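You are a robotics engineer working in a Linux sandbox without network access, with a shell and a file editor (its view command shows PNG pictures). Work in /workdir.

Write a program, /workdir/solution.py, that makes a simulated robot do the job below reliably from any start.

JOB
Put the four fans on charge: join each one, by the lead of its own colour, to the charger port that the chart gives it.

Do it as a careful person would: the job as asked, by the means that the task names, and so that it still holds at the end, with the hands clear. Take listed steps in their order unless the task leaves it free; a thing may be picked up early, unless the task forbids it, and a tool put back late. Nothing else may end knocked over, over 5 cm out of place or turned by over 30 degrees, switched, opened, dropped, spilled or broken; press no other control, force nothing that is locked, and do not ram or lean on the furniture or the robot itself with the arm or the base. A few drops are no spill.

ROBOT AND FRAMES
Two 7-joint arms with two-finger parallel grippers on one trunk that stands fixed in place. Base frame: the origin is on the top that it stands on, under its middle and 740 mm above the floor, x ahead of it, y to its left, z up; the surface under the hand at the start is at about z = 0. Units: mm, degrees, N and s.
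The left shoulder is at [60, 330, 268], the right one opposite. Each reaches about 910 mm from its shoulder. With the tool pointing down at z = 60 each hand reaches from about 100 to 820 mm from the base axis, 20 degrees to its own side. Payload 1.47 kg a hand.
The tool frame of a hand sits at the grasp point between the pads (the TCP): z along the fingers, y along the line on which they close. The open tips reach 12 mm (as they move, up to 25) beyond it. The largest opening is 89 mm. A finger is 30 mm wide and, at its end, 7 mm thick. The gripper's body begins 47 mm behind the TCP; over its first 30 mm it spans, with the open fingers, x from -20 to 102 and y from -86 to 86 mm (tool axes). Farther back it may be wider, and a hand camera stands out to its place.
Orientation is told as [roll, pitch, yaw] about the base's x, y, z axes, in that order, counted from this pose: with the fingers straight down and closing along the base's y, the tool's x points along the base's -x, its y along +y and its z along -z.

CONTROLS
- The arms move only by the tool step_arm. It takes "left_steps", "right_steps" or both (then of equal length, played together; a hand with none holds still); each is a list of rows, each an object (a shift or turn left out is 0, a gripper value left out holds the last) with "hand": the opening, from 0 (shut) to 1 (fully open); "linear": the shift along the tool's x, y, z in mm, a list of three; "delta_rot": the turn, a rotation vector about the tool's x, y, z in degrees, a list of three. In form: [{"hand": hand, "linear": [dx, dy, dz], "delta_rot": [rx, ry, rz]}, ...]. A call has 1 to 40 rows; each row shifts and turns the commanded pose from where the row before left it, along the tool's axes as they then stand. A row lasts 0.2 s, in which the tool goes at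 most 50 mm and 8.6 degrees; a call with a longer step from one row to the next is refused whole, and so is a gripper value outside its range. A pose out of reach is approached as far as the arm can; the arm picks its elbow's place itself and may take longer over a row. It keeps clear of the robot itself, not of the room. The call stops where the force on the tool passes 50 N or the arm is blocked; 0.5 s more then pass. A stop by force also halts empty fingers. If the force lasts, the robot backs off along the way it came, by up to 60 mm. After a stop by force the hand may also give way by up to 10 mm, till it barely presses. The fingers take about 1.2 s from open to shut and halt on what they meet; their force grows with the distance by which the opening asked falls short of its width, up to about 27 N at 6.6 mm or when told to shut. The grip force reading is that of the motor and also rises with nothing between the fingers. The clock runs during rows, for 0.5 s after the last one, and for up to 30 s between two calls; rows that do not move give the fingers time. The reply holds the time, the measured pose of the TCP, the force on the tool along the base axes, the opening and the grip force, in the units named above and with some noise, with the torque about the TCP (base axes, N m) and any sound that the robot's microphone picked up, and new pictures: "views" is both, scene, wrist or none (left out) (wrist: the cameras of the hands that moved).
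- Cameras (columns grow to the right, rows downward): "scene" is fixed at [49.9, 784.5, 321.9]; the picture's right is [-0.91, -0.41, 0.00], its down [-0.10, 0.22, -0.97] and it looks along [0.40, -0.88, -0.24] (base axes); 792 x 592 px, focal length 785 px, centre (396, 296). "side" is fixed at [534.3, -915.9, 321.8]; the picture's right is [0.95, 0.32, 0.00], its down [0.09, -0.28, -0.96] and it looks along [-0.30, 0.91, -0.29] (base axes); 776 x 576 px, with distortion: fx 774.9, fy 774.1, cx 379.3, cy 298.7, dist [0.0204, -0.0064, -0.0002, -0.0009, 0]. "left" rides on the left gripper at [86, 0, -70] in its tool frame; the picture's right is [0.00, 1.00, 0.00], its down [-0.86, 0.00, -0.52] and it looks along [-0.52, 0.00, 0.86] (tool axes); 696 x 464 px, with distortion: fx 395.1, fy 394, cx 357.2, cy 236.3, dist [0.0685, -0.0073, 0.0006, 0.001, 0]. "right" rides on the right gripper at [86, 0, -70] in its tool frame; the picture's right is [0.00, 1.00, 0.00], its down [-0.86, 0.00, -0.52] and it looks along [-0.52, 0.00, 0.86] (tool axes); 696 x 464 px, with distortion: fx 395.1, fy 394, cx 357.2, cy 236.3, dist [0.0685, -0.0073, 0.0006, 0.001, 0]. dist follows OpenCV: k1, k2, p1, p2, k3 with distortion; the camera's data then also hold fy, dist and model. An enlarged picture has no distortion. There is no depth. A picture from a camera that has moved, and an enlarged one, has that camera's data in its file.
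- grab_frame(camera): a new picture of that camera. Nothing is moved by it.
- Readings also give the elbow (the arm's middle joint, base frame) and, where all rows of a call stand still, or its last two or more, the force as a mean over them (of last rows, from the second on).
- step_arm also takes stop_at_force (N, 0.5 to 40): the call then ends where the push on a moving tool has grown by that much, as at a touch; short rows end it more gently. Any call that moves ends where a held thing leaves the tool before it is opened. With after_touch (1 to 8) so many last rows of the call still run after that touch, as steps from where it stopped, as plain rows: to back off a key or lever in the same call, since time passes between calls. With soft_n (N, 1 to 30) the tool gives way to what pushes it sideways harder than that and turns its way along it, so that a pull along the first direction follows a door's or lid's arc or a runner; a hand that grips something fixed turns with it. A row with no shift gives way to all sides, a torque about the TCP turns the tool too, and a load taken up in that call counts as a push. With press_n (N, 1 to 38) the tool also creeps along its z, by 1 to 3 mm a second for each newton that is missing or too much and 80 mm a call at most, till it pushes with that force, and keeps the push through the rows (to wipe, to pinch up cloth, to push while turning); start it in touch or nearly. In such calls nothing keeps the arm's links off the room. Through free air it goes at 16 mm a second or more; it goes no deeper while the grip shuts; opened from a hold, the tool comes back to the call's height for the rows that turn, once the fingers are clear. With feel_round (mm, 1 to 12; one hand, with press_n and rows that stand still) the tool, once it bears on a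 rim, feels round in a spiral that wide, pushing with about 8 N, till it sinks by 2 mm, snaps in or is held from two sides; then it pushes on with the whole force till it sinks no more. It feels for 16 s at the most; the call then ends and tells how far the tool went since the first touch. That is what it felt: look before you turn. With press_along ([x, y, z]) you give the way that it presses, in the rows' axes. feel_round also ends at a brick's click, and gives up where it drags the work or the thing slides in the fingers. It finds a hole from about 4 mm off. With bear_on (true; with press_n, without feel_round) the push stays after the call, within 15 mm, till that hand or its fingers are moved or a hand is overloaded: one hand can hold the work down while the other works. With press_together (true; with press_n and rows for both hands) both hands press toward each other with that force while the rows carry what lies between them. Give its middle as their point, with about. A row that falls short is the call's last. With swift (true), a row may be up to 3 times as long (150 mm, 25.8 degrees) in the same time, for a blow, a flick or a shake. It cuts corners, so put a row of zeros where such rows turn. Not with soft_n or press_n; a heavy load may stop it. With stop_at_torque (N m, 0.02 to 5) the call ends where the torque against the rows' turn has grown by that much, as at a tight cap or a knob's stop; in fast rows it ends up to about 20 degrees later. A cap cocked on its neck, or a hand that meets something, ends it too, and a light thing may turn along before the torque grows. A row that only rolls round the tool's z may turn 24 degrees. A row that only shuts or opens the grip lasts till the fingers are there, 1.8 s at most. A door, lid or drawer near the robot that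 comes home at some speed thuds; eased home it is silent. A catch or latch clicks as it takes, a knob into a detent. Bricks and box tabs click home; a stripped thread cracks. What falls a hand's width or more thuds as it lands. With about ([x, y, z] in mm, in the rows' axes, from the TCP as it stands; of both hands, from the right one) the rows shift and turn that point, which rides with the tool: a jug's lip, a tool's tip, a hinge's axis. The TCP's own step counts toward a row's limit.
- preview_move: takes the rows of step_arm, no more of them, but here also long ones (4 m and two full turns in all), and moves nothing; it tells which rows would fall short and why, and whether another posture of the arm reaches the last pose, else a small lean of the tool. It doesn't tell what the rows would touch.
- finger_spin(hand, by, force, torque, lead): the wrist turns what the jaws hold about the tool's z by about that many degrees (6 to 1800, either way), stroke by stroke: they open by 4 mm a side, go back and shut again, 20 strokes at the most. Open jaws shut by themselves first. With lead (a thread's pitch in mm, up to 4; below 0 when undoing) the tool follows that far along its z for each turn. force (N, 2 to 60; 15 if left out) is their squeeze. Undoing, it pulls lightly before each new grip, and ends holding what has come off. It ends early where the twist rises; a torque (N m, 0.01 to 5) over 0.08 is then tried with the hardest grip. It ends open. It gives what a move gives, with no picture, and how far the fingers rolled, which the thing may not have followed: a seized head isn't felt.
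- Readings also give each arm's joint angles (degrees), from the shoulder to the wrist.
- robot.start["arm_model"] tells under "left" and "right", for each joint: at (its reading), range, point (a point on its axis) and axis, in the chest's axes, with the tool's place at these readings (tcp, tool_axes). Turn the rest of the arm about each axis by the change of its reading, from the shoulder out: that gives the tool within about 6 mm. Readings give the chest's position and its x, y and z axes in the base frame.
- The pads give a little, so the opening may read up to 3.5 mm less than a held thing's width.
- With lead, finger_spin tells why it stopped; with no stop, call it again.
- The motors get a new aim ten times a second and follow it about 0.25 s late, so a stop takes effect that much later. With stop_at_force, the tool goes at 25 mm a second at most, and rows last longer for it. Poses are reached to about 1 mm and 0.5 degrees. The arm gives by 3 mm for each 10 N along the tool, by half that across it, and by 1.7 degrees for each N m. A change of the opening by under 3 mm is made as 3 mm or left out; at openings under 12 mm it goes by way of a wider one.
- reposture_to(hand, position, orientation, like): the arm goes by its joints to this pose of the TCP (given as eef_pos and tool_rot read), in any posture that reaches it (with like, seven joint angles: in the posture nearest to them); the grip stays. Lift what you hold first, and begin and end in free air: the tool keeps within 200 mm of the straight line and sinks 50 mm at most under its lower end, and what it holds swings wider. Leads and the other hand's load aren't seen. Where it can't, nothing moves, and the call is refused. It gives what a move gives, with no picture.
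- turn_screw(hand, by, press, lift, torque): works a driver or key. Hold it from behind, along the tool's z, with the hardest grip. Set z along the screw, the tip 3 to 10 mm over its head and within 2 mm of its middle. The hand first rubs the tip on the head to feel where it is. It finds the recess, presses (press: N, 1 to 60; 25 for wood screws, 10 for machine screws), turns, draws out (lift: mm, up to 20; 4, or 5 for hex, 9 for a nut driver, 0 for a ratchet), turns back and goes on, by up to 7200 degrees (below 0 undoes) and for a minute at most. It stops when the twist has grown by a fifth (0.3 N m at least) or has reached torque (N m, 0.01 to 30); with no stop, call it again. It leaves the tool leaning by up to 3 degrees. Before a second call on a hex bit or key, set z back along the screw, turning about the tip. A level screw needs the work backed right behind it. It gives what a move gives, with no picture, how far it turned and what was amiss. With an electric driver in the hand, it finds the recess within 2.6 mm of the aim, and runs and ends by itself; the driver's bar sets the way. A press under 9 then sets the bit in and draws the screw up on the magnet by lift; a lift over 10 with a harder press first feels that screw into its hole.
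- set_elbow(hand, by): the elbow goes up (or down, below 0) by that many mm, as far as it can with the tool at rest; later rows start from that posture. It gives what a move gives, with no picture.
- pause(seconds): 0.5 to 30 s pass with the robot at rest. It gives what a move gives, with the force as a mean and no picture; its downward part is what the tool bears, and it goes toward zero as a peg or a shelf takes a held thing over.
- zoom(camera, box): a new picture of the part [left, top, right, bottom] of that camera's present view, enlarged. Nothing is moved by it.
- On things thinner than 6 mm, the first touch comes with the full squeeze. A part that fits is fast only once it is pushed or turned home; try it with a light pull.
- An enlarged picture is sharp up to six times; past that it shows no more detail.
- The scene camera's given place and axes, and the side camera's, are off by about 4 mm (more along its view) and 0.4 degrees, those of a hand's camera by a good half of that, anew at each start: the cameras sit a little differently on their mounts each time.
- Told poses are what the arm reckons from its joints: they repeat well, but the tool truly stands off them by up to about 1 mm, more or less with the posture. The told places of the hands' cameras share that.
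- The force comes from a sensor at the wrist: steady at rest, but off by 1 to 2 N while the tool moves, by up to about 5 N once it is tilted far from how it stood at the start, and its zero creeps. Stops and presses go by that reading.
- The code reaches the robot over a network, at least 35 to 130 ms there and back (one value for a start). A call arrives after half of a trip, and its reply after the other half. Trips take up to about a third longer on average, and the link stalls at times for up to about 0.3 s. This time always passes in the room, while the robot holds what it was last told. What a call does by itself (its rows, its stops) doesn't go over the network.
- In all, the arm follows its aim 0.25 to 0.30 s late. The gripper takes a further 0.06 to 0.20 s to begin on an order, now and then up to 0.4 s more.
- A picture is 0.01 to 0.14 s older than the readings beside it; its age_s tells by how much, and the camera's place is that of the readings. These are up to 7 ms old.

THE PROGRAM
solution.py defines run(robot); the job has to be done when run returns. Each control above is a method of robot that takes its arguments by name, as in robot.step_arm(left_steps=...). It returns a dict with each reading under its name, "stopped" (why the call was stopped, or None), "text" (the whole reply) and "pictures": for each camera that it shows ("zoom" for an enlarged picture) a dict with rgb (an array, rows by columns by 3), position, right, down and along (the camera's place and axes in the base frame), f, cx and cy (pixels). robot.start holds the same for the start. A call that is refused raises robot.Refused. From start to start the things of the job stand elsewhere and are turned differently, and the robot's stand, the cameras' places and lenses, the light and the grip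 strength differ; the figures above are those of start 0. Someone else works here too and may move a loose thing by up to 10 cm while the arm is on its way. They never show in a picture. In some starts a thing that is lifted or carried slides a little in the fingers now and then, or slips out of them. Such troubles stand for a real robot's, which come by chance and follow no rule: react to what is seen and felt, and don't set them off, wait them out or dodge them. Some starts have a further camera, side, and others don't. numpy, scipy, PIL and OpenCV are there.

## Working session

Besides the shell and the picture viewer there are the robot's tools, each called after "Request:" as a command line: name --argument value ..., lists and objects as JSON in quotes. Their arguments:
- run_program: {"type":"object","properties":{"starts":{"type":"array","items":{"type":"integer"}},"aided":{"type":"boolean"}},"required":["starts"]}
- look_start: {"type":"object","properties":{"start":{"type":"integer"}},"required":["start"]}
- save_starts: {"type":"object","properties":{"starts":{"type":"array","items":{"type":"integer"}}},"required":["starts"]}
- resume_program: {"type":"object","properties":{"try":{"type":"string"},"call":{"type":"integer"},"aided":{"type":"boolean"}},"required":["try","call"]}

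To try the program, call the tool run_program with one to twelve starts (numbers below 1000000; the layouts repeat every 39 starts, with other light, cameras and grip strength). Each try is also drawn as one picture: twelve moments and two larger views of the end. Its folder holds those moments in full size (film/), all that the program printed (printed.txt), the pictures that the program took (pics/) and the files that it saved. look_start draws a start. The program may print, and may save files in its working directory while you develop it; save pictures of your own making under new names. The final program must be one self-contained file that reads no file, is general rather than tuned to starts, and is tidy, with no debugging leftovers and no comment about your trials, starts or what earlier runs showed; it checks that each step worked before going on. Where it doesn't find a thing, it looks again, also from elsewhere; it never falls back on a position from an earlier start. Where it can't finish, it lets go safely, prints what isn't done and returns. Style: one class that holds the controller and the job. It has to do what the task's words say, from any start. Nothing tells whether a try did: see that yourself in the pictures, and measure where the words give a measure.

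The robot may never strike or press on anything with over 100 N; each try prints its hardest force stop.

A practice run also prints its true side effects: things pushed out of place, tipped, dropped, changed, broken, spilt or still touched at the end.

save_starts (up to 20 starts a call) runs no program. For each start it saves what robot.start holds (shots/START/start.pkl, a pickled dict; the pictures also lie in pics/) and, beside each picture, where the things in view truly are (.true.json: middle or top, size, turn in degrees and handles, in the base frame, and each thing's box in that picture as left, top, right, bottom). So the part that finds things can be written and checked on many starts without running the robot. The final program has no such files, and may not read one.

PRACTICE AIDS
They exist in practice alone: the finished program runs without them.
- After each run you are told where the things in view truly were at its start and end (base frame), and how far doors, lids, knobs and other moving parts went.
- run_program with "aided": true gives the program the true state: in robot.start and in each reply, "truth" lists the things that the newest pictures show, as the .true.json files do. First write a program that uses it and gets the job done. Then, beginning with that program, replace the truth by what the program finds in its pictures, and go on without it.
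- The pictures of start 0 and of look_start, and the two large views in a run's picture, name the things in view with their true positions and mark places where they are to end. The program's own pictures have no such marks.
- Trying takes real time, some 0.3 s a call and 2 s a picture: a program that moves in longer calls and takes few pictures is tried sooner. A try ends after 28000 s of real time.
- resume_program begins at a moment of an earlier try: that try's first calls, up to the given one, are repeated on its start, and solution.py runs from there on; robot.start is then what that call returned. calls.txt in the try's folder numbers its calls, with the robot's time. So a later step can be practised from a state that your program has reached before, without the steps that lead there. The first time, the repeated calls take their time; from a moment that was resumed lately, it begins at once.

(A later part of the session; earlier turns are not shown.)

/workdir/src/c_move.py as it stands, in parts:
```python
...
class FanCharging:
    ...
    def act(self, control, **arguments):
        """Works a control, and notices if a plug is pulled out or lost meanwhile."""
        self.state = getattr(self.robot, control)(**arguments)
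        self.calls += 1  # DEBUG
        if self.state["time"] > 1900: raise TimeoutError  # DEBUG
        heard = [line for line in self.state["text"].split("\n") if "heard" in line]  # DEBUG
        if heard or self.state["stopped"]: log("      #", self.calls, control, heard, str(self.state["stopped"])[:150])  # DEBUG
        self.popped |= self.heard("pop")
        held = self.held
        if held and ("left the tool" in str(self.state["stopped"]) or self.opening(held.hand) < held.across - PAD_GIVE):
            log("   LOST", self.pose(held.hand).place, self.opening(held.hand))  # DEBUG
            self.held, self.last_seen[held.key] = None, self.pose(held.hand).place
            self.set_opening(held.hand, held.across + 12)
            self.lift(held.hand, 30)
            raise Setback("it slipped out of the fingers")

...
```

```bash
cd /workdir && sed -n 1,370p src/d_job.py
```

```text
    # -----------------------------------------------------------------------------------------
    # Getting to know the bench

    def calibrate(self, hand):
        """Finds the camera's colour cast and its true place on the hand."""
        images = [self.lens[hand].rgb]
        for x, y in ((330, 400), (250, 480), (330, 250)):
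            view = self.look_at(hand, np.array([x, SIDE[hand] * y, 0.0]), 450)
            if view is None:
                continue
            images.append(view.rgb)
            lens = fitted_lens(changed(self.lens[hand], rgb=np.max(images, 0)))
            if lens is not None:
                self.lens[hand], self.gains[hand] = lens, white_balance(images)
                log("mount", hand, lens.place, np.degrees(turn_between(np.eye(3), lens.axes)), self.gains[hand])  # DEBUG
                return
        raise Setback(f"the {hand} camera's place could not be checked")

    def survey(self, colours, charger):
        """Finds the fans of these colours and, if asked, the charger; so it knows each plug's socket."""
        colours = list(colours)
        for x, y in ((440, 90), (440, -90), (330, 90), (330, -90), (500, 220), (500, -220), (380, 280), (380, -280)):
            view = self.look_at(hand_near((x, y)), np.array([x, y, 0.0]), 500, slant=np.radians(20))
            if view is None:
                continue
            if charger and (ports := find_ports(view)):
                self.ports, charger = ports, False
            found = {colour: fan for colour in colours if (fan := find_fan(view, colour))}
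            self.fans.update(found)
            colours = [colour for colour in colours if colour not in found]
            log("survey", x, y, self.ports and self.ports[0].place, {c: (f.place, np.degrees(heading_of(f.axes[:, 0])).round(1)) for c, f in found.items()})  # DEBUG
            if not colours and not charger:
                break
        else:
            raise Setback("the charger and the four fans were not all found")
        self.chart = self.chart or self.find_chart()
        for colour, fan in self.fans.items():
            self.sockets[colour, "small"] = fan
            self.sockets[colour, "large"] = changed(self.ports[self.chart.ports[colour] - 1], colour=colour)
        self.furniture = furniture_solids(self.fans.values(), self.ports, self.chart)
        self.known_seats.clear()

    def find_chart(self):
        """Reads the chart that stands behind the fans."""
        middle = np.mean([fan.place for fan in self.fans.values()], 0) * [1, 1, 0]
        heading = heading_of(sum(fan.axes[:, 0] for fan in self.fans.values()))
        for back, aside, slant in ((135, 0, 58), (135, 90, 50), (135, -90, 50), (220, 0, 58), (135, 0, 40)):
            foot = middle + upright(heading) @ [back, aside, 0]
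            view = self.look_at(hand_near(foot), foot - chart_axes(heading)[:, 1] * 190, 440, [heading], np.radians(slant))
            chart = view and read_chart(view, foot, heading)
            log("chart", chart)  # DEBUG
            if chart:
                return chart
        raise Setback("the chart could not be read")

    def look_over(self, hand, x, y):
        """A picture of the bench around this point; close to the robot, the camera looks back at it."""
        heading, slant = (0, 8) if x > 150 else (180, 28)
        return self.look_at(hand, np.array([x, y, 0.0]), 400, np.radians(heading + np.array([0, 25, -25])), np.radians(slant))

    def in_plain_view(self, view, points):
        """Whether no obstacle stands between the camera and each of these points of the bench."""
        sights = at_height(view, points[..., None, :], np.arange(5.0, 80, 8)[:, None])
        return distance_to(self.obstacles(), sights).min(-1) > 1

    def loose_plugs(self, view, key, middle, half):
        """The plugs of the key's colour that lie in plain view on the bench."""
        kinds = [kind for colour, kind in (key, other_end(key)) if (colour, kind) not in self.seated]
        return [plug for plug in find_plugs(view, key[0], kinds, middle, half) if self.in_plain_view(view, body_middle(plug))]

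    def search(self, key):
        """Looks over the bench from one place after another until it sees the plug; or None."""
        colour, kind = key
        side = np.sign(self.fans[colour].place[1] - np.mean([fan.place[1] for fan in self.fans.values()]))
        spots = [(x, y * sign) for sign in (side, -side)
                 for x, y in ((330, 330), (190, 170), (190, 480), (60, 170), (60, 490), (520, 400), (330, 90))]
        if key in self.last_seen:
            x, y, _ = self.last_seen[key]
            spots[:0] = [(max(x + ahead, 190), y + aside) for ahead, aside in ((60, 0), (120, 90), (120, -90))]
        doubtful, traces = [], [self.sockets[key].place[None]]
        for x, y in spots:
            view = self.look_over(hand_near((x, y)), x, y)
            if view is None:
                continue
            plugs = self.loose_plugs(view, key, seen_middle(view, 0), (380, 400))
            for plug in plugs: log("   seen", plug.colour, plug.kind, plug.flat, plug.place, np.degrees(heading_of(plug.axes[:, 0])), plug.all)  # DEBUG
            others = [plug for plug in plugs if plug.kind != kind and plug.support > 0.75]
            if others:
                self.last_seen[other_end(key)] = others[0].place
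            told_apart = others or other_end(key) in self.seated
            plug = max((plug for plug in plugs if plug.kind == kind and (plug.flat or told_apart)),
                       key=lambda plug: plug.support, default=None)
            if plug and (plug.support > 0.75 or any(np.linalg.norm(plug.place - place) < 6 for place in doubtful)):
                self.last_seen[key] = plug.place
                self.leads = coloured_points(view, COLOURS)
                return plug
            doubtful += [plug.place] if plug else []
            points = coloured_points(view, [colour])
            traces.append(points[self.in_plain_view(view, points)])
        traces = np.vstack(traces)
        far = np.linalg.norm(traces - self.sockets[other_end(key)].place, axis=1)
        near = np.linalg.norm(traces - (doubtful or [self.last_seen.get(key, np.inf)])[-1], axis=1)
        self.last_seen[key] = traces[near.argmin() if near.min() < 60 else np.argsort(far)[int(0.98 * len(far))]]
        return None

    def pieces_of_lead(self, key):
        """Places where the plug's lead can be pinched, near the plug and away from other leads."""
        end = self.last_seen[key]
        hand, middle = hand_near(end), np.array([max(end[0] + 80, 200), end[1], 0.0])
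        views = [self.look_over(hand, middle[0] + x, middle[1] + y) for x, y in ((0, 0), (80, 0), (30, -100 * SIDE[hand]))]
        views = [view for view in views if view]
        points = lead_points(views, key[0], middle, self.fans[key[0]]) if len(views) > 1 else []
        if len(points) < 20:
            return []
        self.leads = coloured_points(views[0], COLOURS)
        pieces = [piece for piece in cord_pieces(points, end) if 20 < piece.along < 260]
        log("   pieces", len(points), end, [(body_middle(p).round(), round(p.along), round(np.degrees(heading_of(p.axes[:, 0])))) for p in pieces])  # DEBUG
        return sorted(pieces, key=lambda piece: abs(piece.along - 45) + 20 * max(14 - self.apart_from_leads(piece, body_middle(piece)), 0))

    def apart_from_leads(self, thing, points):
        """How far the points are from the leads and plugs that were last seen, this thing aside."""
        x, y, _ = ((self.leads - thing.place) @ thing.axes).T
        others = self.leads[(np.abs(x + 30) > 45) | (np.abs(y) > thing.across / 2 + 5)]
        return cKDTree(others[:, :2]).query(points[..., :2])[0]

    def went_wrong(self, thing):
        """Whether an earlier attempt at a thing in this place came to nothing."""
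        return any(np.linalg.norm(body_middle(thing) - place) < 8 for place in self.mishaps)

    # -----------------------------------------------------------------------------------------
    # Picking up and laying down

    def seat_postures(self, hand, plug, grip):
        """For both ways round, the postures from which the plug goes straight down into its socket."""
        key = plug.colour, plug.kind
        case = hand, key, plug.flat, grip.tilt, frozenset(self.seated)
        if case not in self.known_seats:
            tools = seated_tools(self.sockets[key], changed(plug, **vars(inverted(grip))))
            self.known_seats[case] = [
                self.postures(hand, raised(tool, SOCKET_HOVER), plug.across + 9, SOCKET_HOVER, alone=True)
                if self.hand_room(tool.place, tool.axes, plug.across) > 0 else NO_POSTURES for tool in tools]
        return self.known_seats[case]

    def pick_options(self, thing, for_socket):
        """Hands, grips and postures that pick the thing, if asked so that it can go in; the cheapest first."""
        options = []
        for hand in HANDS:
            for rank, grip in enumerate(seating_grips(thing) if for_socket else carrying_grips(thing)):
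                seats, seat_costs = joined(self.seat_postures(hand, thing, grip)) if for_socket else NO_POSTURES
                if for_socket and not len(seats):
                    continue
                picks, costs = self.postures(hand, raised(compose(thing, grip), PICK_HOVER),
                                             thing.across + 8, PICK_HOVER, alone=True)
                costs = costs + (0.25 if for_socket else 0.1) * rank + max(0, -SIDE[hand] * thing.place[1]) / 200
                onward = [None] * len(picks)
                if for_socket:
                    further = seat_costs + self.effort(picks[:, None], seats)
                    costs, onward = costs + further.min(1), seats[further.argmin(1)]
                options += [Record(cost=costs[i], hand=hand, grip=grip, pick=picks[i], seat=onward[i])
                            for i in np.argsort(costs)[:6]]
        return sorted(options, key=lambda option: option.cost)

    def pick_plans(self, thing, for_socket):
        """The options to pick the thing that have a route on to the socket, if one is needed."""
        for option in self.pick_options(thing, for_socket)[:40]:
            if not for_socket or self.route(option.hand, option.pick, option.seat, thing.across + 1, alone=True):
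                log("   plan", option.hand, np.degrees(option.grip.tilt), option.cost, np.degrees(option.pick).round(), for_socket and np.degrees(option.seat).round())  # DEBUG
                yield option

    def side_view(self, hand, point):
        """A close picture of the point between the fingers from a little aside, if there is room; or None."""
        now = self.pose(hand)
        for aside in (40, -40, 25, -25):
            goal, opening = shifted(now, [0, aside, 0]), 1.45 * abs(aside) + 16
            room = self.hand_room(np.array([now.place, goal.place]), now.axes, opening)
            if room.min() > 0 and self.in_straight_reach(hand, [goal])[0]:
                before = self.opening(hand)
                self.set_opening(hand, opening)
                self.glide(hand, goal, step=20)
                view = self.close_up(hand, point, 36)
                self.glide(hand, now, step=20)
                self.set_opening(hand, before)
                return view
        return None

    def look_again(self, hand, key, thing):
        """The thing as it lies now: a plug and its neck are looked at from close by, and from two sides."""
        if thing.along:
            return neck_of(self.look_again(hand, key, thing.plug)) if thing.plug else thing
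        view = self.close_up(hand, body_middle(thing), 36)
        fits = [fit_lying(view, thing)] + self.loose_plugs(view, key, body_middle(thing), (50, 50))
        seen = max((fit for fit in fits if fit.kind == thing.kind), key=lambda fit: fit.support)
        log("   lying", seen.flat, seen.support, seen.place)  # DEBUG
        if seen.support > 0.4 and (aside := self.side_view(hand, body_middle(seen))):
            seen = fit_askew([view, aside], seen)
            t = self.truth.get(f"{seen.kind} {seen.colour} plug")  # DEBUG
            log("   stereo", *seen.raw, t and (90 - t["tilt"], t["centre"][2]))  # DEBUG
        log("   close", seen.kind, seen.flat, seen.place, np.degrees(heading_of(seen.axes[:, 0])), np.degrees(seen.axes[2, 0]), seen.support)  # DEBUG
        if seen.support < 0.6:
            raise Awkward("it did not lie where it had been seen")
        self.last_seen[key] = seen.place
        return seen

    def hover_over(self, key, thing, for_socket):
        """Brings a hand over the thing; tells the plan that it follows, and the thing as it lies now."""
        for _ in range(4):
            for plan in islice(self.pick_plans(thing, for_socket), 6):
                self.go_home(other_hand(plan.hand))
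                self.set_opening(plan.hand, thing.across + 18)
                if self.travel(plan.hand, plan.pick[None], np.zeros(1)):
                    break
            else:
                raise Awkward("no hand can take it where it lies")
            planned, thing = thing, self.look_again(plan.hand, key, thing)
            if (thing.flat == planned.flat and np.linalg.norm(thing.place - planned.place) < 5
                    and thing.axes[:, 0] @ planned.axes[:, 0] > 0.995):
                return plan, thing
        raise Awkward("it did not lie still")

    def straddle(self, hand, grasp, opening, deeper):
        """Lowers the open fingers until they touch; tells how far they stay above the grasp."""
        self.set_opening(hand, opening)
        if not (self.settle(hand, raised(grasp, 18)) or self.glide(hand, raised(grasp, 5), step=4, stop_at_force=6)):
            self.glide(hand, raised(grasp, -deeper), step=1, stop_at_force=4)
        miss = self.pose(hand).place - grasp.place
        log("   touch", miss, self.force(hand))  # DEBUG
        return miss[2] if np.linalg.norm(miss[:2]) < 3 else np.inf

    def take(self, key, thing, for_socket=False):
        """Pinches a plug or a piece of its lead and lifts it; if asked, so that it can go into its socket."""
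        plan, thing = self.hover_over(key, thing, for_socket)
        hand, grasp = plan.hand, compose(thing, plan.grip)
        hover, posture = self.pose(hand), self.joints(hand)
        roughly_seen = thing.along and not thing.plug
        roomy = roughly_seen and self.hand_room(grasp.place, grasp.axes, 22) > 0 and self.apart_from_leads(thing, body_middle(thing)) > 12
        above = self.straddle(hand, grasp, 22 if roomy else thing.across + 8, 12 if roughly_seen else 5)
        reached = above < (5.0 if roughly_seen else 3.8)
        if reached:
            self.lift(hand, 0.5 if thing.along else 1.5)
            self.set_opening(hand, 0)
            log("   shut", self.pose(hand).place - grasp.place, self.force(hand), self.opening(hand))  # DEBUG
        if not (reached and thing.across - PAD_GIVE < self.opening(hand) < thing.across + 1.5):
            self.picture(hand)  # DEBUG
            if reached:
                self.set_opening(hand, max(thing.across, self.opening(hand)) + 8)
            self.glide(hand, hover, step=15)
            raise Awkward("the fingers did not close on it" if reached else "something lay in the fingers' way")
        place = self.in_tool(hand, thing).place * [1, 0, 1]
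        self.held = changed(thing, key=key, hand=hand, place=place, axes=plan.grip.axes.T, grip=plan.grip,
                            posture=posture, as_it_lay=thing)
        self.lift(hand, PICK_HOVER if for_socket else 22, step=20)

    def check_hold(self):
        """Measures anew how far along and to the side the plug sits in the fingers."""
        hand, guess = self.held.hand, self.held
        view = self.in_tool(hand, self.close_up(hand, body_middle(compose(self.pose(hand), guess)), 28))
        fit = fit_plug([view], guess, [5, 2, 0.05, 0.002, 0.002, 0.005], [6, 3, 1.5, 0.8, 0.6])
        t = self.truth.get(f"{guess.kind} {guess.colour} plug")  # DEBUG
        log("   tight", compose(inverted(guess), fit).place, fit.support, t and (compose(inverted(compose(self.pose(hand), fit)), Record(place=np.array(t["centre"]), axes=np.eye(3))).place, t["tilt"]))  # DEBUG
        if fit.support > 0.35:
            self.held = fit

    def free_spots(self):
        """Where to move the hand so that the plug comes to lie well, with the plug there; the best first.

        A plug that is drawn by its lead trails straight behind the hand. A lead that is plugged in
        stays slack, and is not drawn in under the fans' handles.
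        """
        held, anchor, now = self.held, self.anchor(self.held.key), self.pose(self.held.hand)
        fan = self.fans[held.key[0]]
        xs, ys = grid((210, 540), 30)
        middles = np.stack([xs + 340, ys, 0 * xs], -1).reshape(-1, 3)
        cluttered = np.maximum(35 - self.apart_from_leads(held.as_it_lay, middles), 0)
        spots = []
        for heading in np.radians(np.arange(0, 360, 20)):
            plug = lying_plug(*held.key, held.flat, np.zeros(3), heading)
            tools = [compose(plug, grip) for grip in seating_grips(plug)[::2]]
            room = np.minimum(np.max([self.hand_room(middles + tool.place + UP * 3, tool.axes, 30) for tool in tools], 0),
                              distance_to(self.obstacles(), middles + plug.place) - 20)
            if held.along:
                rest = changed(now, place=-level(heading) * (held.along - BODY_LENGTH / 2))
                trail = (self.last_seen[held.key] - middles) * [1, 1, 0]
                usable = trail @ level(heading) > np.maximum(0.95 * np.linalg.norm(trail, axis=1), 40)
            else:
                rest = compose(plug, inverted(held))
                usable = self.hand_room(middles + rest.place, rest.axes, held.across + 9) > 0
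            places = (middles + rest.place) * [1, 1, 0] + UP * now.place[2]
            usable &= places[:, 0] > 60
            natural = level(np.pi)
            if anchor is not None:
                reach = max(SLACK_REACH - held.along, np.linalg.norm(now.place - anchor))
                usable &= np.linalg.norm(places - anchor, axis=1) < reach
                usable &= (places - fan.place) @ fan.axes[:, 0] < max((now.place - fan.place) @ fan.axes[:, 0], -HANDLE_LENGTH) + 25
                natural = unit((middles - anchor) * [1, 1, 0])
            costs = (np.linalg.norm(places - now.place, axis=1) / 250 - 0.7 * natural @ level(heading)
                     + 0.3 * np.linalg.norm(turn_between(now.axes, rest.axes)) + np.maximum(40 - room, 0) / 25
                     + cluttered / 12 + self.random.uniform(0, 0.3, len(room)))
            spots += [(costs[i], changed(rest, place=places[i]), moved(plug, middles[i]))
                      for i in np.flatnonzero(usable & (room > 5))]
        return [spot[1:] for spot in sorted(spots, key=lambda spot: spot[0])[:400]]

    def hardship(self, plug):
        """What it costs at the worst to take a plug to its socket, if it turns a little as it is let go."""
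        worst = 0.0
        for twist in (0.0, 0.3, -0.3):
            options = self.pick_options(changed(plug, axes=upright(twist) @ plug.axes), True)
            if not options and not twist:
                return np.inf
            worst = max(worst, options[0].cost if options else 9.0)
        return worst

    def best_spot(self):
        """The hand's pose and the plug's at a spot in straight reach, from which it goes to its socket easily; or None."""
        spots, tried = self.free_spots(), []
        for tool, plug in spots and compress(spots, self.in_straight_reach(self.held.hand, [tool for tool, _ in spots])):
            if not any(np.linalg.norm(plug.place - other.place) < 65 and plug.axes[:, 0] @ other.axes[:, 0] > 0.9
                       for _, _, other in tried):
                tried.append((self.hardship(plug), tool, plug))
                if tried[-1][0] < EASY_COST or len(tried) == 14:
                    break
        log("   spots", np.array([t[0] for t in tried]))  # DEBUG
        return min(tried, key=lambda spot: spot[0])[1:] if tried else None

    def carry_into_the_open(self):
        """Takes what is held over an arch to one of the free spots, and lower there; tells whether that worked."""
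        held, hand = self.held, self.held.hand
        turns = np.radians([0, 90, 180, 270] if held.along else [0])
        poses = [changed(tool, axes=upright(angle) @ tool.axes) for tool, _ in self.free_spots()[::25] for angle in turns]
        if not (poses and self.travel(hand, *joined(self.postures(hand, pose, 30, 50) for pose in poses))):
            return False
        log("   carried", self.pose(hand).place)  # DEBUG
        self.glide(hand, raised(self.pose(hand), -50), step=5, stop_at_force=4)
        self.last_seen[held.key] = self.pose(hand).place
        return True

    def lay_down(self):
        """Moves what is held, low over the bench, to a free spot and lets it go there."""
        held, hand = self.held, self.held.hand
        spot = self.best_spot()
        if spot is None:
            self.lift(hand, 50)
            spot = self.best_spot() or self.carry_into_the_open() and self.best_spot()
        if spot:
            tool, plug = spot
            log("   lay", plug.place, np.degrees(heading_of(plug.axes[:, 0])), tool.place)  # DEBUG
            self.glide(hand, tool, step=5, stop_at_force=5)
            self.last_seen[held.key] = plug.place
            log("   laid", self.pose(hand).place - tool.place, self.force(hand))  # DEBUG
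        now = self.pose(hand)
        drops = np.arange(0.0, 400, 3)
        blocked = self.hand_room(now.place - np.outer(drops, UP), now.axes, held.across + 9) < 0
        self.glide(hand, raised(now, -min(drops[blocked].min(initial=400), now.place[2])), step=3, stop_at_force=4)
        self.lift(hand, 1.5)
        self.let_go(0, PICK_HOVER)

    def let_go(self, back, up):
        """Opens the fingers, draws them back along themselves and lifts the hand."""
        held, self.held = self.held, None
        self.set_opening(held.hand, held.across + 9)
        withdrawn = shifted(self.pose(held.hand), [0, 0, -back])
        self.glide(held.hand, withdrawn, step=15)
        self.glide(held.hand, raised(withdrawn, up), step=25)

    # -----------------------------------------------------------------------------------------
    # Putting a plug in

    def over(self, socket, height, offset=(0.0, 0.0)):
        """The tool's pose that has the held plug so high over its home, turned as it is now.
```

```bash
cd /workdir && sed -n 371,710p src/d_job.py
```

```text
        The offset is given aside and along the camera's depth.
        """
        axes, held = self.pose(self.held.hand).axes, shifted(self.held, [0, -offset[0], -offset[1]])
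        return raised(max(seated_tools(socket, held), key=lambda tool: np.trace(axes.T @ tool.axes)), height)

    def locate(self, socket):
        """The socket where the lines of sight to its slot meet; whether it was seen, and seen with no lead on it."""
        hand, sights, found, crossed, clear = self.held.hand, [], socket, False, False
        for height, aside in ((SOCKET_HOVER, 0), (40, 0), (75, 25), (75, -25)):
            if self.glide(hand, shifted(self.over(found, height), [0, aside, 0]), stop_at_force=10):
                return changed(socket, seen=False, crossed=False)
            reach = 4 if any(sight.support > 0.85 for sight in sights) else 12
            view = self.close_up(hand, found.place, reach + 12)
            slot = find_slot(view, found, reach)
            covered = bool(leads_on(view, slot or found))
            crossed, clear = crossed or covered, clear or bool(slot and slot.support > 0.85 and not covered)
            log("   slot", slot and (slot.place, np.degrees(heading_of(slot.axes[:, 0])).round(1), slot.contrast.round(2), slot.support.round(2)), covered)  # DEBUG
            if slot:
                sights.append(changed(slot, ray=unit(slot.place - view.place)))
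                best = max(sights, key=lambda sight: sight.support)
                sights = [sight for sight in sights if np.linalg.norm(sight.place - best.place) < 3]
                found = changed(slot if slot.support > 0.85 else found, place=meeting_point(sights, socket.place))
            if clear and sum(sight.support for sight in sights) > 1.65:
                break
        log("   socket", found.place, crossed and not clear)  # DEBUG
        self.glide(hand, self.over(found, 40), stop_at_force=10)
        return changed(found, seen=bool(sights), crossed=crossed and not clear)

    def nose_over(self, socket, height, offset=(0.0, 0.0)):
        """The tool's pose that has the held plug's nose so high over the socket's rim."""
        return self.over(socket, PLUGS[socket.kind].nose + height, offset)

    def free_run(self, socket, height, way, most):
        """How far this way the nose can go from this height over the slot, as a shift."""
        start, runs = self.nose_over(socket, height), np.arange(0.0, most + 1, 2)
        shifts = runs[:, None] * way
        room = np.minimum(self.hand_room(start.place + shifts, start.axes, self.held.across),
                          distance_to(self.obstacles(), socket.place + shifts + UP * (8 + height)) - 7)
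        return way * np.clip(runs[room < 0].min(initial=np.inf) - 2, 0, most)

    def sweep(self, socket, angle):
        """Draws the plug's nose just over the slot along this line, to push off a lead that lies on it."""
        hand, skim = self.held.hand, self.nose_over(socket, 0)
        run = max((self.free_run(socket, 1, way * level(angle), 30) for way in (1, -1)), key=np.linalg.norm)
        start = moved(skim, self.free_run(socket, 1, -np.sign(run @ level(angle)) * level(angle), 12))
        self.settle(hand, raised(start, 10))
        touched = self.glide(hand, raised(start, -2.5), step=1, stop_at_force=2.5)
        height = self.pose(hand).place[2] - skim.place[2] + 1.0 if touched else 1.0
        self.glide(hand, raised(start, height), still=2)
        self.glide(hand, moved(skim, run + UP * height), step=3, stop_at_force=4)
        log("   sweep", run, touched, height, self.pose(hand).place - skim.place, self.force(hand))  # DEBUG
        self.lift(hand, 12)

    def stir(self, socket):
        """Takes the nose once round the slot, to push away a lead that would be pinched under the plug."""
        hand, skim = self.held.hand, self.nose_over(socket, 1.5)
        runs = [self.free_run(socket, 1.5, socket.axes @ level(angle), 12) for angle in np.radians([90, 180, 270, 0, 90])]
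        self.settle(hand, self.nose_over(socket, NOSE_HOVER))
        for shift in [np.zeros(3), *runs, np.zeros(3)]:
            if self.glide(hand, moved(skim, shift), step=3, stop_at_force=4):
                log("   stir stopped", shift, self.pose(hand).place - skim.place)  # DEBUG
                break
        self.lift(hand, NOSE_HOVER - 1.5)

    def leads_under(self, socket):
        """Brings the nose just over the slot; tells the colours of the leads that then lie in the plug's way."""
        self.settle(self.held.hand, self.nose_over(socket, NOSE_HOVER))
        view = self.close_up(self.held.hand, socket.place, 20)
        slot = find_slot(view, socket, 5) or socket
        log("      own", leads_on(view, slot), socket.kind == "small" and own_lead_on(view, slot))  # DEBUG
        return leads_on(view, slot) | ({socket.colour} if socket.kind == "small" and own_lead_on(view, slot) else set())

    def come_down(self, socket):
        """Brings the nose just over the slot and clears that; tells the colours of the leads that stay on it.

        If the plug's own lead falls there, the plug comes down beside it and then across, so that it trails.
        """
        hand, low = self.held.hand, self.nose_over(socket, NOSE_HOVER)
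        key = other_end(self.held.key)
        end = self.sockets[key].place if key in self.seated else self.last_seen.get(key, self.held.as_it_lay.place)
        asides = [self.free_run(socket, NOSE_HOVER + 2, socket.axes @ level(angle), 70)
                  for angle in np.radians([90, -90, 135, -135, 45, -45])]
        asides = sorted((aside for aside in asides if np.linalg.norm(aside) > 25), key=lambda aside: aside @ (socket.place - end))
        for aside in [None, *asides[:4]]:
            if aside is not None:
                beside = moved(low, aside + UP * 2)
                self.glide(hand, self.over(socket, SOCKET_HOVER), stop_at_force=10)
                if not self.in_straight_reach(hand, [beside])[0]:
                    continue
                log("   aside", aside)  # DEBUG
                if self.glide(hand, moved(self.over(socket, SOCKET_HOVER), aside), stop_at_force=6) or self.glide(hand, beside, stop_at_force=6):
                    continue
            if socket.kind == "large" and not self.leads_under(socket):
                return set()
            self.stir(socket)
            leads = self.leads_under(socket)
            if socket.colour not in leads:
                break
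        return leads

    def feed(self, depth, unloaded, line=None):
        """Moves the held plug down by so much while giving way sideways; tells the push on it then.

        The arm bends aside under the push, which would cock a plug that has entered its socket; so
        the tool is steered back over the line, a place that it had, if one is given.
        """
        hand, now = self.held.hand, self.pose(self.held.hand)
        give = np.clip(0.2 * (self.force(hand) - unloaded), -0.7, 0.7)
        if line is not None:
            give = np.clip(give + 1.2 * (line - now.place), -1.2, 1.2)
        self.glide(hand, moved(now, [give[0], give[1], -depth]), still=2)
        log("      feed", depth, self.pose(hand).place - self.aim.place, self.force(hand) - unloaded, "SNAP" * self.heard("snap"))  # DEBUG
        return (self.force(hand) - unloaded)[2]

    def ease_off(self, unloaded, height=-np.inf):
        """Draws the hand back until it hardly pushes and is above the height; tells the push that is left."""
        hand = self.held.hand
        push = (self.force(hand) - unloaded)[2]
        for _ in range(20):
            if push < 1.5 and self.pose(hand).place[2] > height:
                break
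            push = self.feed(-np.clip(0.3 * push, 2.0 if np.isfinite(height) else 1.0, 4.0), unloaded)
        return push

    def press_home(self, unloaded, line):
        """Takes a plug that has caught in its socket short of home higher up, and pushes it the rest of the way."""
        hand = self.held.hand
        for limit in (4.0, SEATING_FORCE + 6):
            for _ in range(25):
                if self.feed(1.0, unloaded, line) > limit or self.heard("snap"):
                    break
            snapped = self.heard("snap")
            self.ease_off(unloaded)
            if snapped:
                return
            self.set_opening(hand, self.held.across + 4)
            self.lift(hand, 3)
            self.set_opening(hand, 0)
        self.jammed.add(self.held.key)

    def push(self, socket, offset, height, rim_error):
        """Feels from this height over the rim whether the nose enters, and if so pushes it home.

        A socket yields under the nose and its rim does not. Tells whether the plug is in, whether
        something lay in its way, and how high over the rim it first met anything.
        """
        hand, rim = self.held.hand, self.nose_over(socket, 0, offset)
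        self.aim = self.over(socket, 0)  # DEBUG
        if self.settle(hand, raised(rim, height)):
            return False, True, height
        unloaded, pushes, heights, snapped, line = self.force(hand), [0.0], [height], False, None
        log("   push", offset, self.pose(hand).place - self.aim.place)  # DEBUG

        def height_at(push):
            return np.interp(push, np.maximum.accumulate(pushes), heights)

        while not snapped and pushes[-1] < SEATING_FORCE and heights[-1] > -15 and len(pushes) < 55:
            if line is None and pushes[-1] > PROBING_FORCE:
                if height_at(2.0) - height_at(PROBING_FORCE) < 1.0 or height_at(2.0) > rim_error:
                    break
                line = self.pose(hand).place
            pushes.append(self.feed(2.0 if heights[-1] > 3 and max(pushes) < 1 else 1.0, unloaded, line))
            heights.append(self.pose(hand).place[2] - rim.place[2])
            snapped = self.heard("snap")
        met, stiff = height_at(2.0), max(pushes) >= SEATING_FORCE
        left = self.ease_off(unloaded, -np.inf if snapped else rim.place[2] + max(met, 0) + 1)
        log("   pushed", offset, snapped, met, met - height_at(PROBING_FORCE), max(pushes), heights[-1], self.pose(hand).place - self.aim.place, left)  # DEBUG
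        caught = not snapped and max(pushes) > 14 and left < -1.0
        if caught:
            self.press_home(unloaded, line)
        return snapped or caught, met > rim_error or stiff and met - heights[-1] > 2.5, met

    def seat(self, socket, rim_error):
        """Feels for the slot around where it was seen; tells whether the plug is in, or else was blocked."""
        hand, height = self.held.hand, NOSE_HOVER
        for probe in PROBES + [0, self.depth_error[hand]]:
            is_in, blocked, met = self.push(socket, probe, height, rim_error)
            if is_in:
                found = (self.pose(hand).place - self.over(socket, 0).place) @ compose(self.pose(hand), self.held).axes[:, 2]
                self.depth_error[hand] += 0.6 * np.clip(found - self.depth_error[hand], -2, 2)
                log("   depth", found, self.depth_error)  # DEBUG
            if is_in or blocked:
                return is_in
            height = max(met, 0) + 2
        self.picture(hand)  # DEBUG
        raise Setback("it did not find its way in")

    def insert(self, key):
        """Takes the held plug to its socket, clears that if need be, pushes the plug home and lets go."""
        held, hand = self.held, self.held.hand
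        self.check_hold()
        if not self.travel(hand, *joined(self.seat_postures(hand, held, held.grip))):
            raise Setback("its socket could not be reached")
        patient = self.balked.count(key) < 2
        for swept in range(MOST_SWEEPS + 1):
            socket, anyhow = self.locate(self.sockets[key]), swept == MOST_SWEEPS and not patient
            if socket.seen and (anyhow or not socket.crossed):
                self.check_hold()
                leads = self.come_down(socket)
                if patient and key[0] in leads:
                    break
                if (anyhow or leads <= {key[0]}) and self.seat(socket, 1.2 + 0.6 * swept):
                    self.sockets[key] = socket
                    self.seated.add(key)
                    return self.let_go(55, 65)
            if swept == MOST_SWEEPS or not (socket.seen or socket.crossed):
                break
            for angle in (45, 135):
                self.sweep(socket, heading_of(socket.axes[:, 0]) + np.radians(angle + 45 * swept))
        if socket.seen or socket.crossed:
            self.balked.append(key)
            raise Setback("a lead kept lying on its socket")
        self.put_back()
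        self.survey([key[0]] if key[1] == "small" else [], charger=key[1] == "large")
        raise Setback("its socket was not where it had been")

    def put_back(self):
        """Takes the held plug back to where it was picked, and lays it down near there."""
        hand = self.held.hand
        self.lift(hand, max(170 - self.pose(hand).place[2], 0))
        self.travel(hand, self.held.posture[None], np.zeros(1))
        self.lay_down()

    # -----------------------------------------------------------------------------------------
    # The job

    def bring_out(self, key, plug):
        """Lays a plug that lies awkwardly or out of sight elsewhere, taking it by any grip or by its lead."""
        def things():
            if plug:
                yield from (plug, neck_of(plug))
            yield from self.pieces_of_lead(key)

        for thing in things():
            if not self.went_wrong(thing):
                self.mishaps.append(body_middle(thing))
                with suppress(Awkward):
                    self.take(key, thing)
                    return self.lay_down()
        self.mishaps.clear()

    def connect(self, key):
        """Makes one attempt to put the plug into its socket."""
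        plug = self.search(key)
        try:
            if plug is None:
                raise Awkward("it was not found")
            self.take(key, plug, for_socket=True)
        except Awkward as why:
            log("   awkward", why)  # DEBUG
            self.bring_out(key, plug)
            raise
        self.insert(key)

    def inspect(self):
        """Looks at the sockets, and counts a plug as loose again if its slot is bare."""
        self.popped = False
        middle = np.mean([socket.place for socket in self.sockets.values()], 0)
        for aside in (60, -60):
            point = middle + [70, aside, 0]
            hand = hand_near(point)
            if self.look_at(hand, point, 420, slant=np.radians(20)) is None:
                continue
            for key in sorted(self.seated):
                view = self.close_up(hand, self.sockets[key].place, 30)
                slot = find_slot(view, self.sockets[key], 4)
                log("   inspect", key, slot and (slot.contrast, slot.support))  # DEBUG
                if slot and slot.support > 0.85:
                    self.seated.remove(key)

    def ways_in(self, key, seated):
        """How many hands can easily put the plug in while these others are in their sockets."""
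        self.seated, before = seated, self.seated
        plug = lying_plug(*key, True, np.zeros(3), 0.0)
        count = sum(any((joined(self.seat_postures(hand, plug, grip))[1] < EASY_COST).any() for grip in seating_grips(plug))
                    for hand in HANDS)
        self.seated = before
        return count

    def order_of_leads(self):
        """The colours in their order: first those that the other plugs would hem in, then the inner fans."""
        middle = np.mean([fan.place for fan in self.fans.values()], 0)
        hemmed_in = {key[0] for key in self.sockets
                     if (count := self.ways_in(key, set(self.sockets) - {key})) < len(HANDS) and count < self.ways_in(key, set())}
        return sorted(COLOURS, key=lambda colour: (colour not in hemmed_in, np.linalg.norm(self.fans[colour].place - middle)))

    def connect_all(self, setbacks):
        """Joins lead after lead, each at its fan first; a stubborn plug has to wait for the others."""
        order = self.order_of_leads()
        log("order", order)  # DEBUG
        while True:
            keys = [key for key in self.sockets if key not in self.seated and len(setbacks[key]) < MOST_ATTEMPTS]
            if not keys:
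                return
            key = min(keys, key=lambda key: (len(setbacks[key]) // 4, order.index(key[0]), key[1] == "large"))
            log("==", key, self.calls, self.state["time"], time.process_time())  # DEBUG
            try:
                self.connect(key)
                setbacks[key].append("it came out again")
            except Setback as why:
                log("SETBACK", key, why)  # DEBUG
                setbacks[key].append(str(why))
                with suppress(Setback):
                    if self.held:
                        self.put_back()
            if self.popped or len(self.seated) == len(self.sockets):
                self.inspect()

    def run(self):
        setbacks = {(colour, kind): [] for colour in COLOURS for kind in PLUGS}
        try:
            for hand in HANDS:
                self.calibrate(hand)
            self.survey(COLOURS, charger=True)
            self.connect_all(setbacks)
        except Setback as why:
            print(f"Stopped: {why}.")
        except TimeoutError:  # DEBUG
            return print("TIMEOUT", [(c[0] + k[0], (c, k) in self.seated, [w[:18] for w in r]) for (c, k), r in setbacks.items() if len(r) > 1 or (c, k) not in self.seated])  # DEBUG
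        for hand in HANDS:
            self.go_home(hand)
        for (colour, kind), reasons in setbacks.items():
            if (colour, kind) not in self.seated:
                print(f"Not done: the {kind} {colour} plug is not in its socket; {(reasons or ['it was not tried'])[-1]}.")
            elif (colour, kind) in self.jammed:
                print(f"Not done: the {kind} {colour} plug is caught in its socket short of home.")
        if len(self.seated - self.jammed) == len(setbacks):
            print("All four fans are on charge.")
        print([(c[0] + k[0], r[:-1]) for (c, k), r in setbacks.items() if len(r) > 1])  # DEBUG


def run(robot):
    FanCharging(robot).run()
```

```bash
cd /workdir && sed -i 's/> 1900: raise TimeoutError/> 2600: raise TimeoutError/' src/c_move.py && ./build.sh && cp -r src src_v6 && cat sm.py && cat kl.sh
```

```text
import re,glob,sys
for d in sorted(glob.glob(f'runs/{sys.argv[1]}_*'),key=lambda d:int(d.split('start')[1])):
    o=d.split('start')[1]+':'; 
    for l in open(d+'/log.txt'):
        if l.startswith('=='): o+=f" |{''.join(x[0] for x in re.findall(chr(39)+r'(\w+)'+chr(39),l))}@{float(l.split()[-2]):.0f} "
        if l.startswith('   pushed'): o+='S' if ' True ' in l else 'H' if float(re.sub(r'\[.*?\]','',l).split()[4])>20 else '.'
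        if l.startswith('   sweep'): o+='~'
        if l.startswith('   lay '): o+='L'
        if l.startswith('   aside'): o+='>'
        if l.startswith('   stir'): o+='x'
        if l.startswith('   LOST'): o+='!'
        if l.startswith('   astray'): o+='a'
        if l.startswith('   touch'): o+='t'
        if l.startswith('   pieces'): o+='c'
        if 'pop' in l: o+='P'
    print(o)
#!/bin/sh
# usage: kl.sh run_start from_call to_call [extra-grep-v]
awk -v a=$2 -v b=$3 '/^==/{t=$(NF-1)} t>=a && t<=b' runs/$1/log.txt | grep -v "^      pic\|^      at\|   seen\|stopped in row .* the force on the tool changed${4:+\|$4}" | sed 's/np.float64//g;s/np.float32//g;s/array//g;s/  */ /g' | cut -c1-170 | uniq
```

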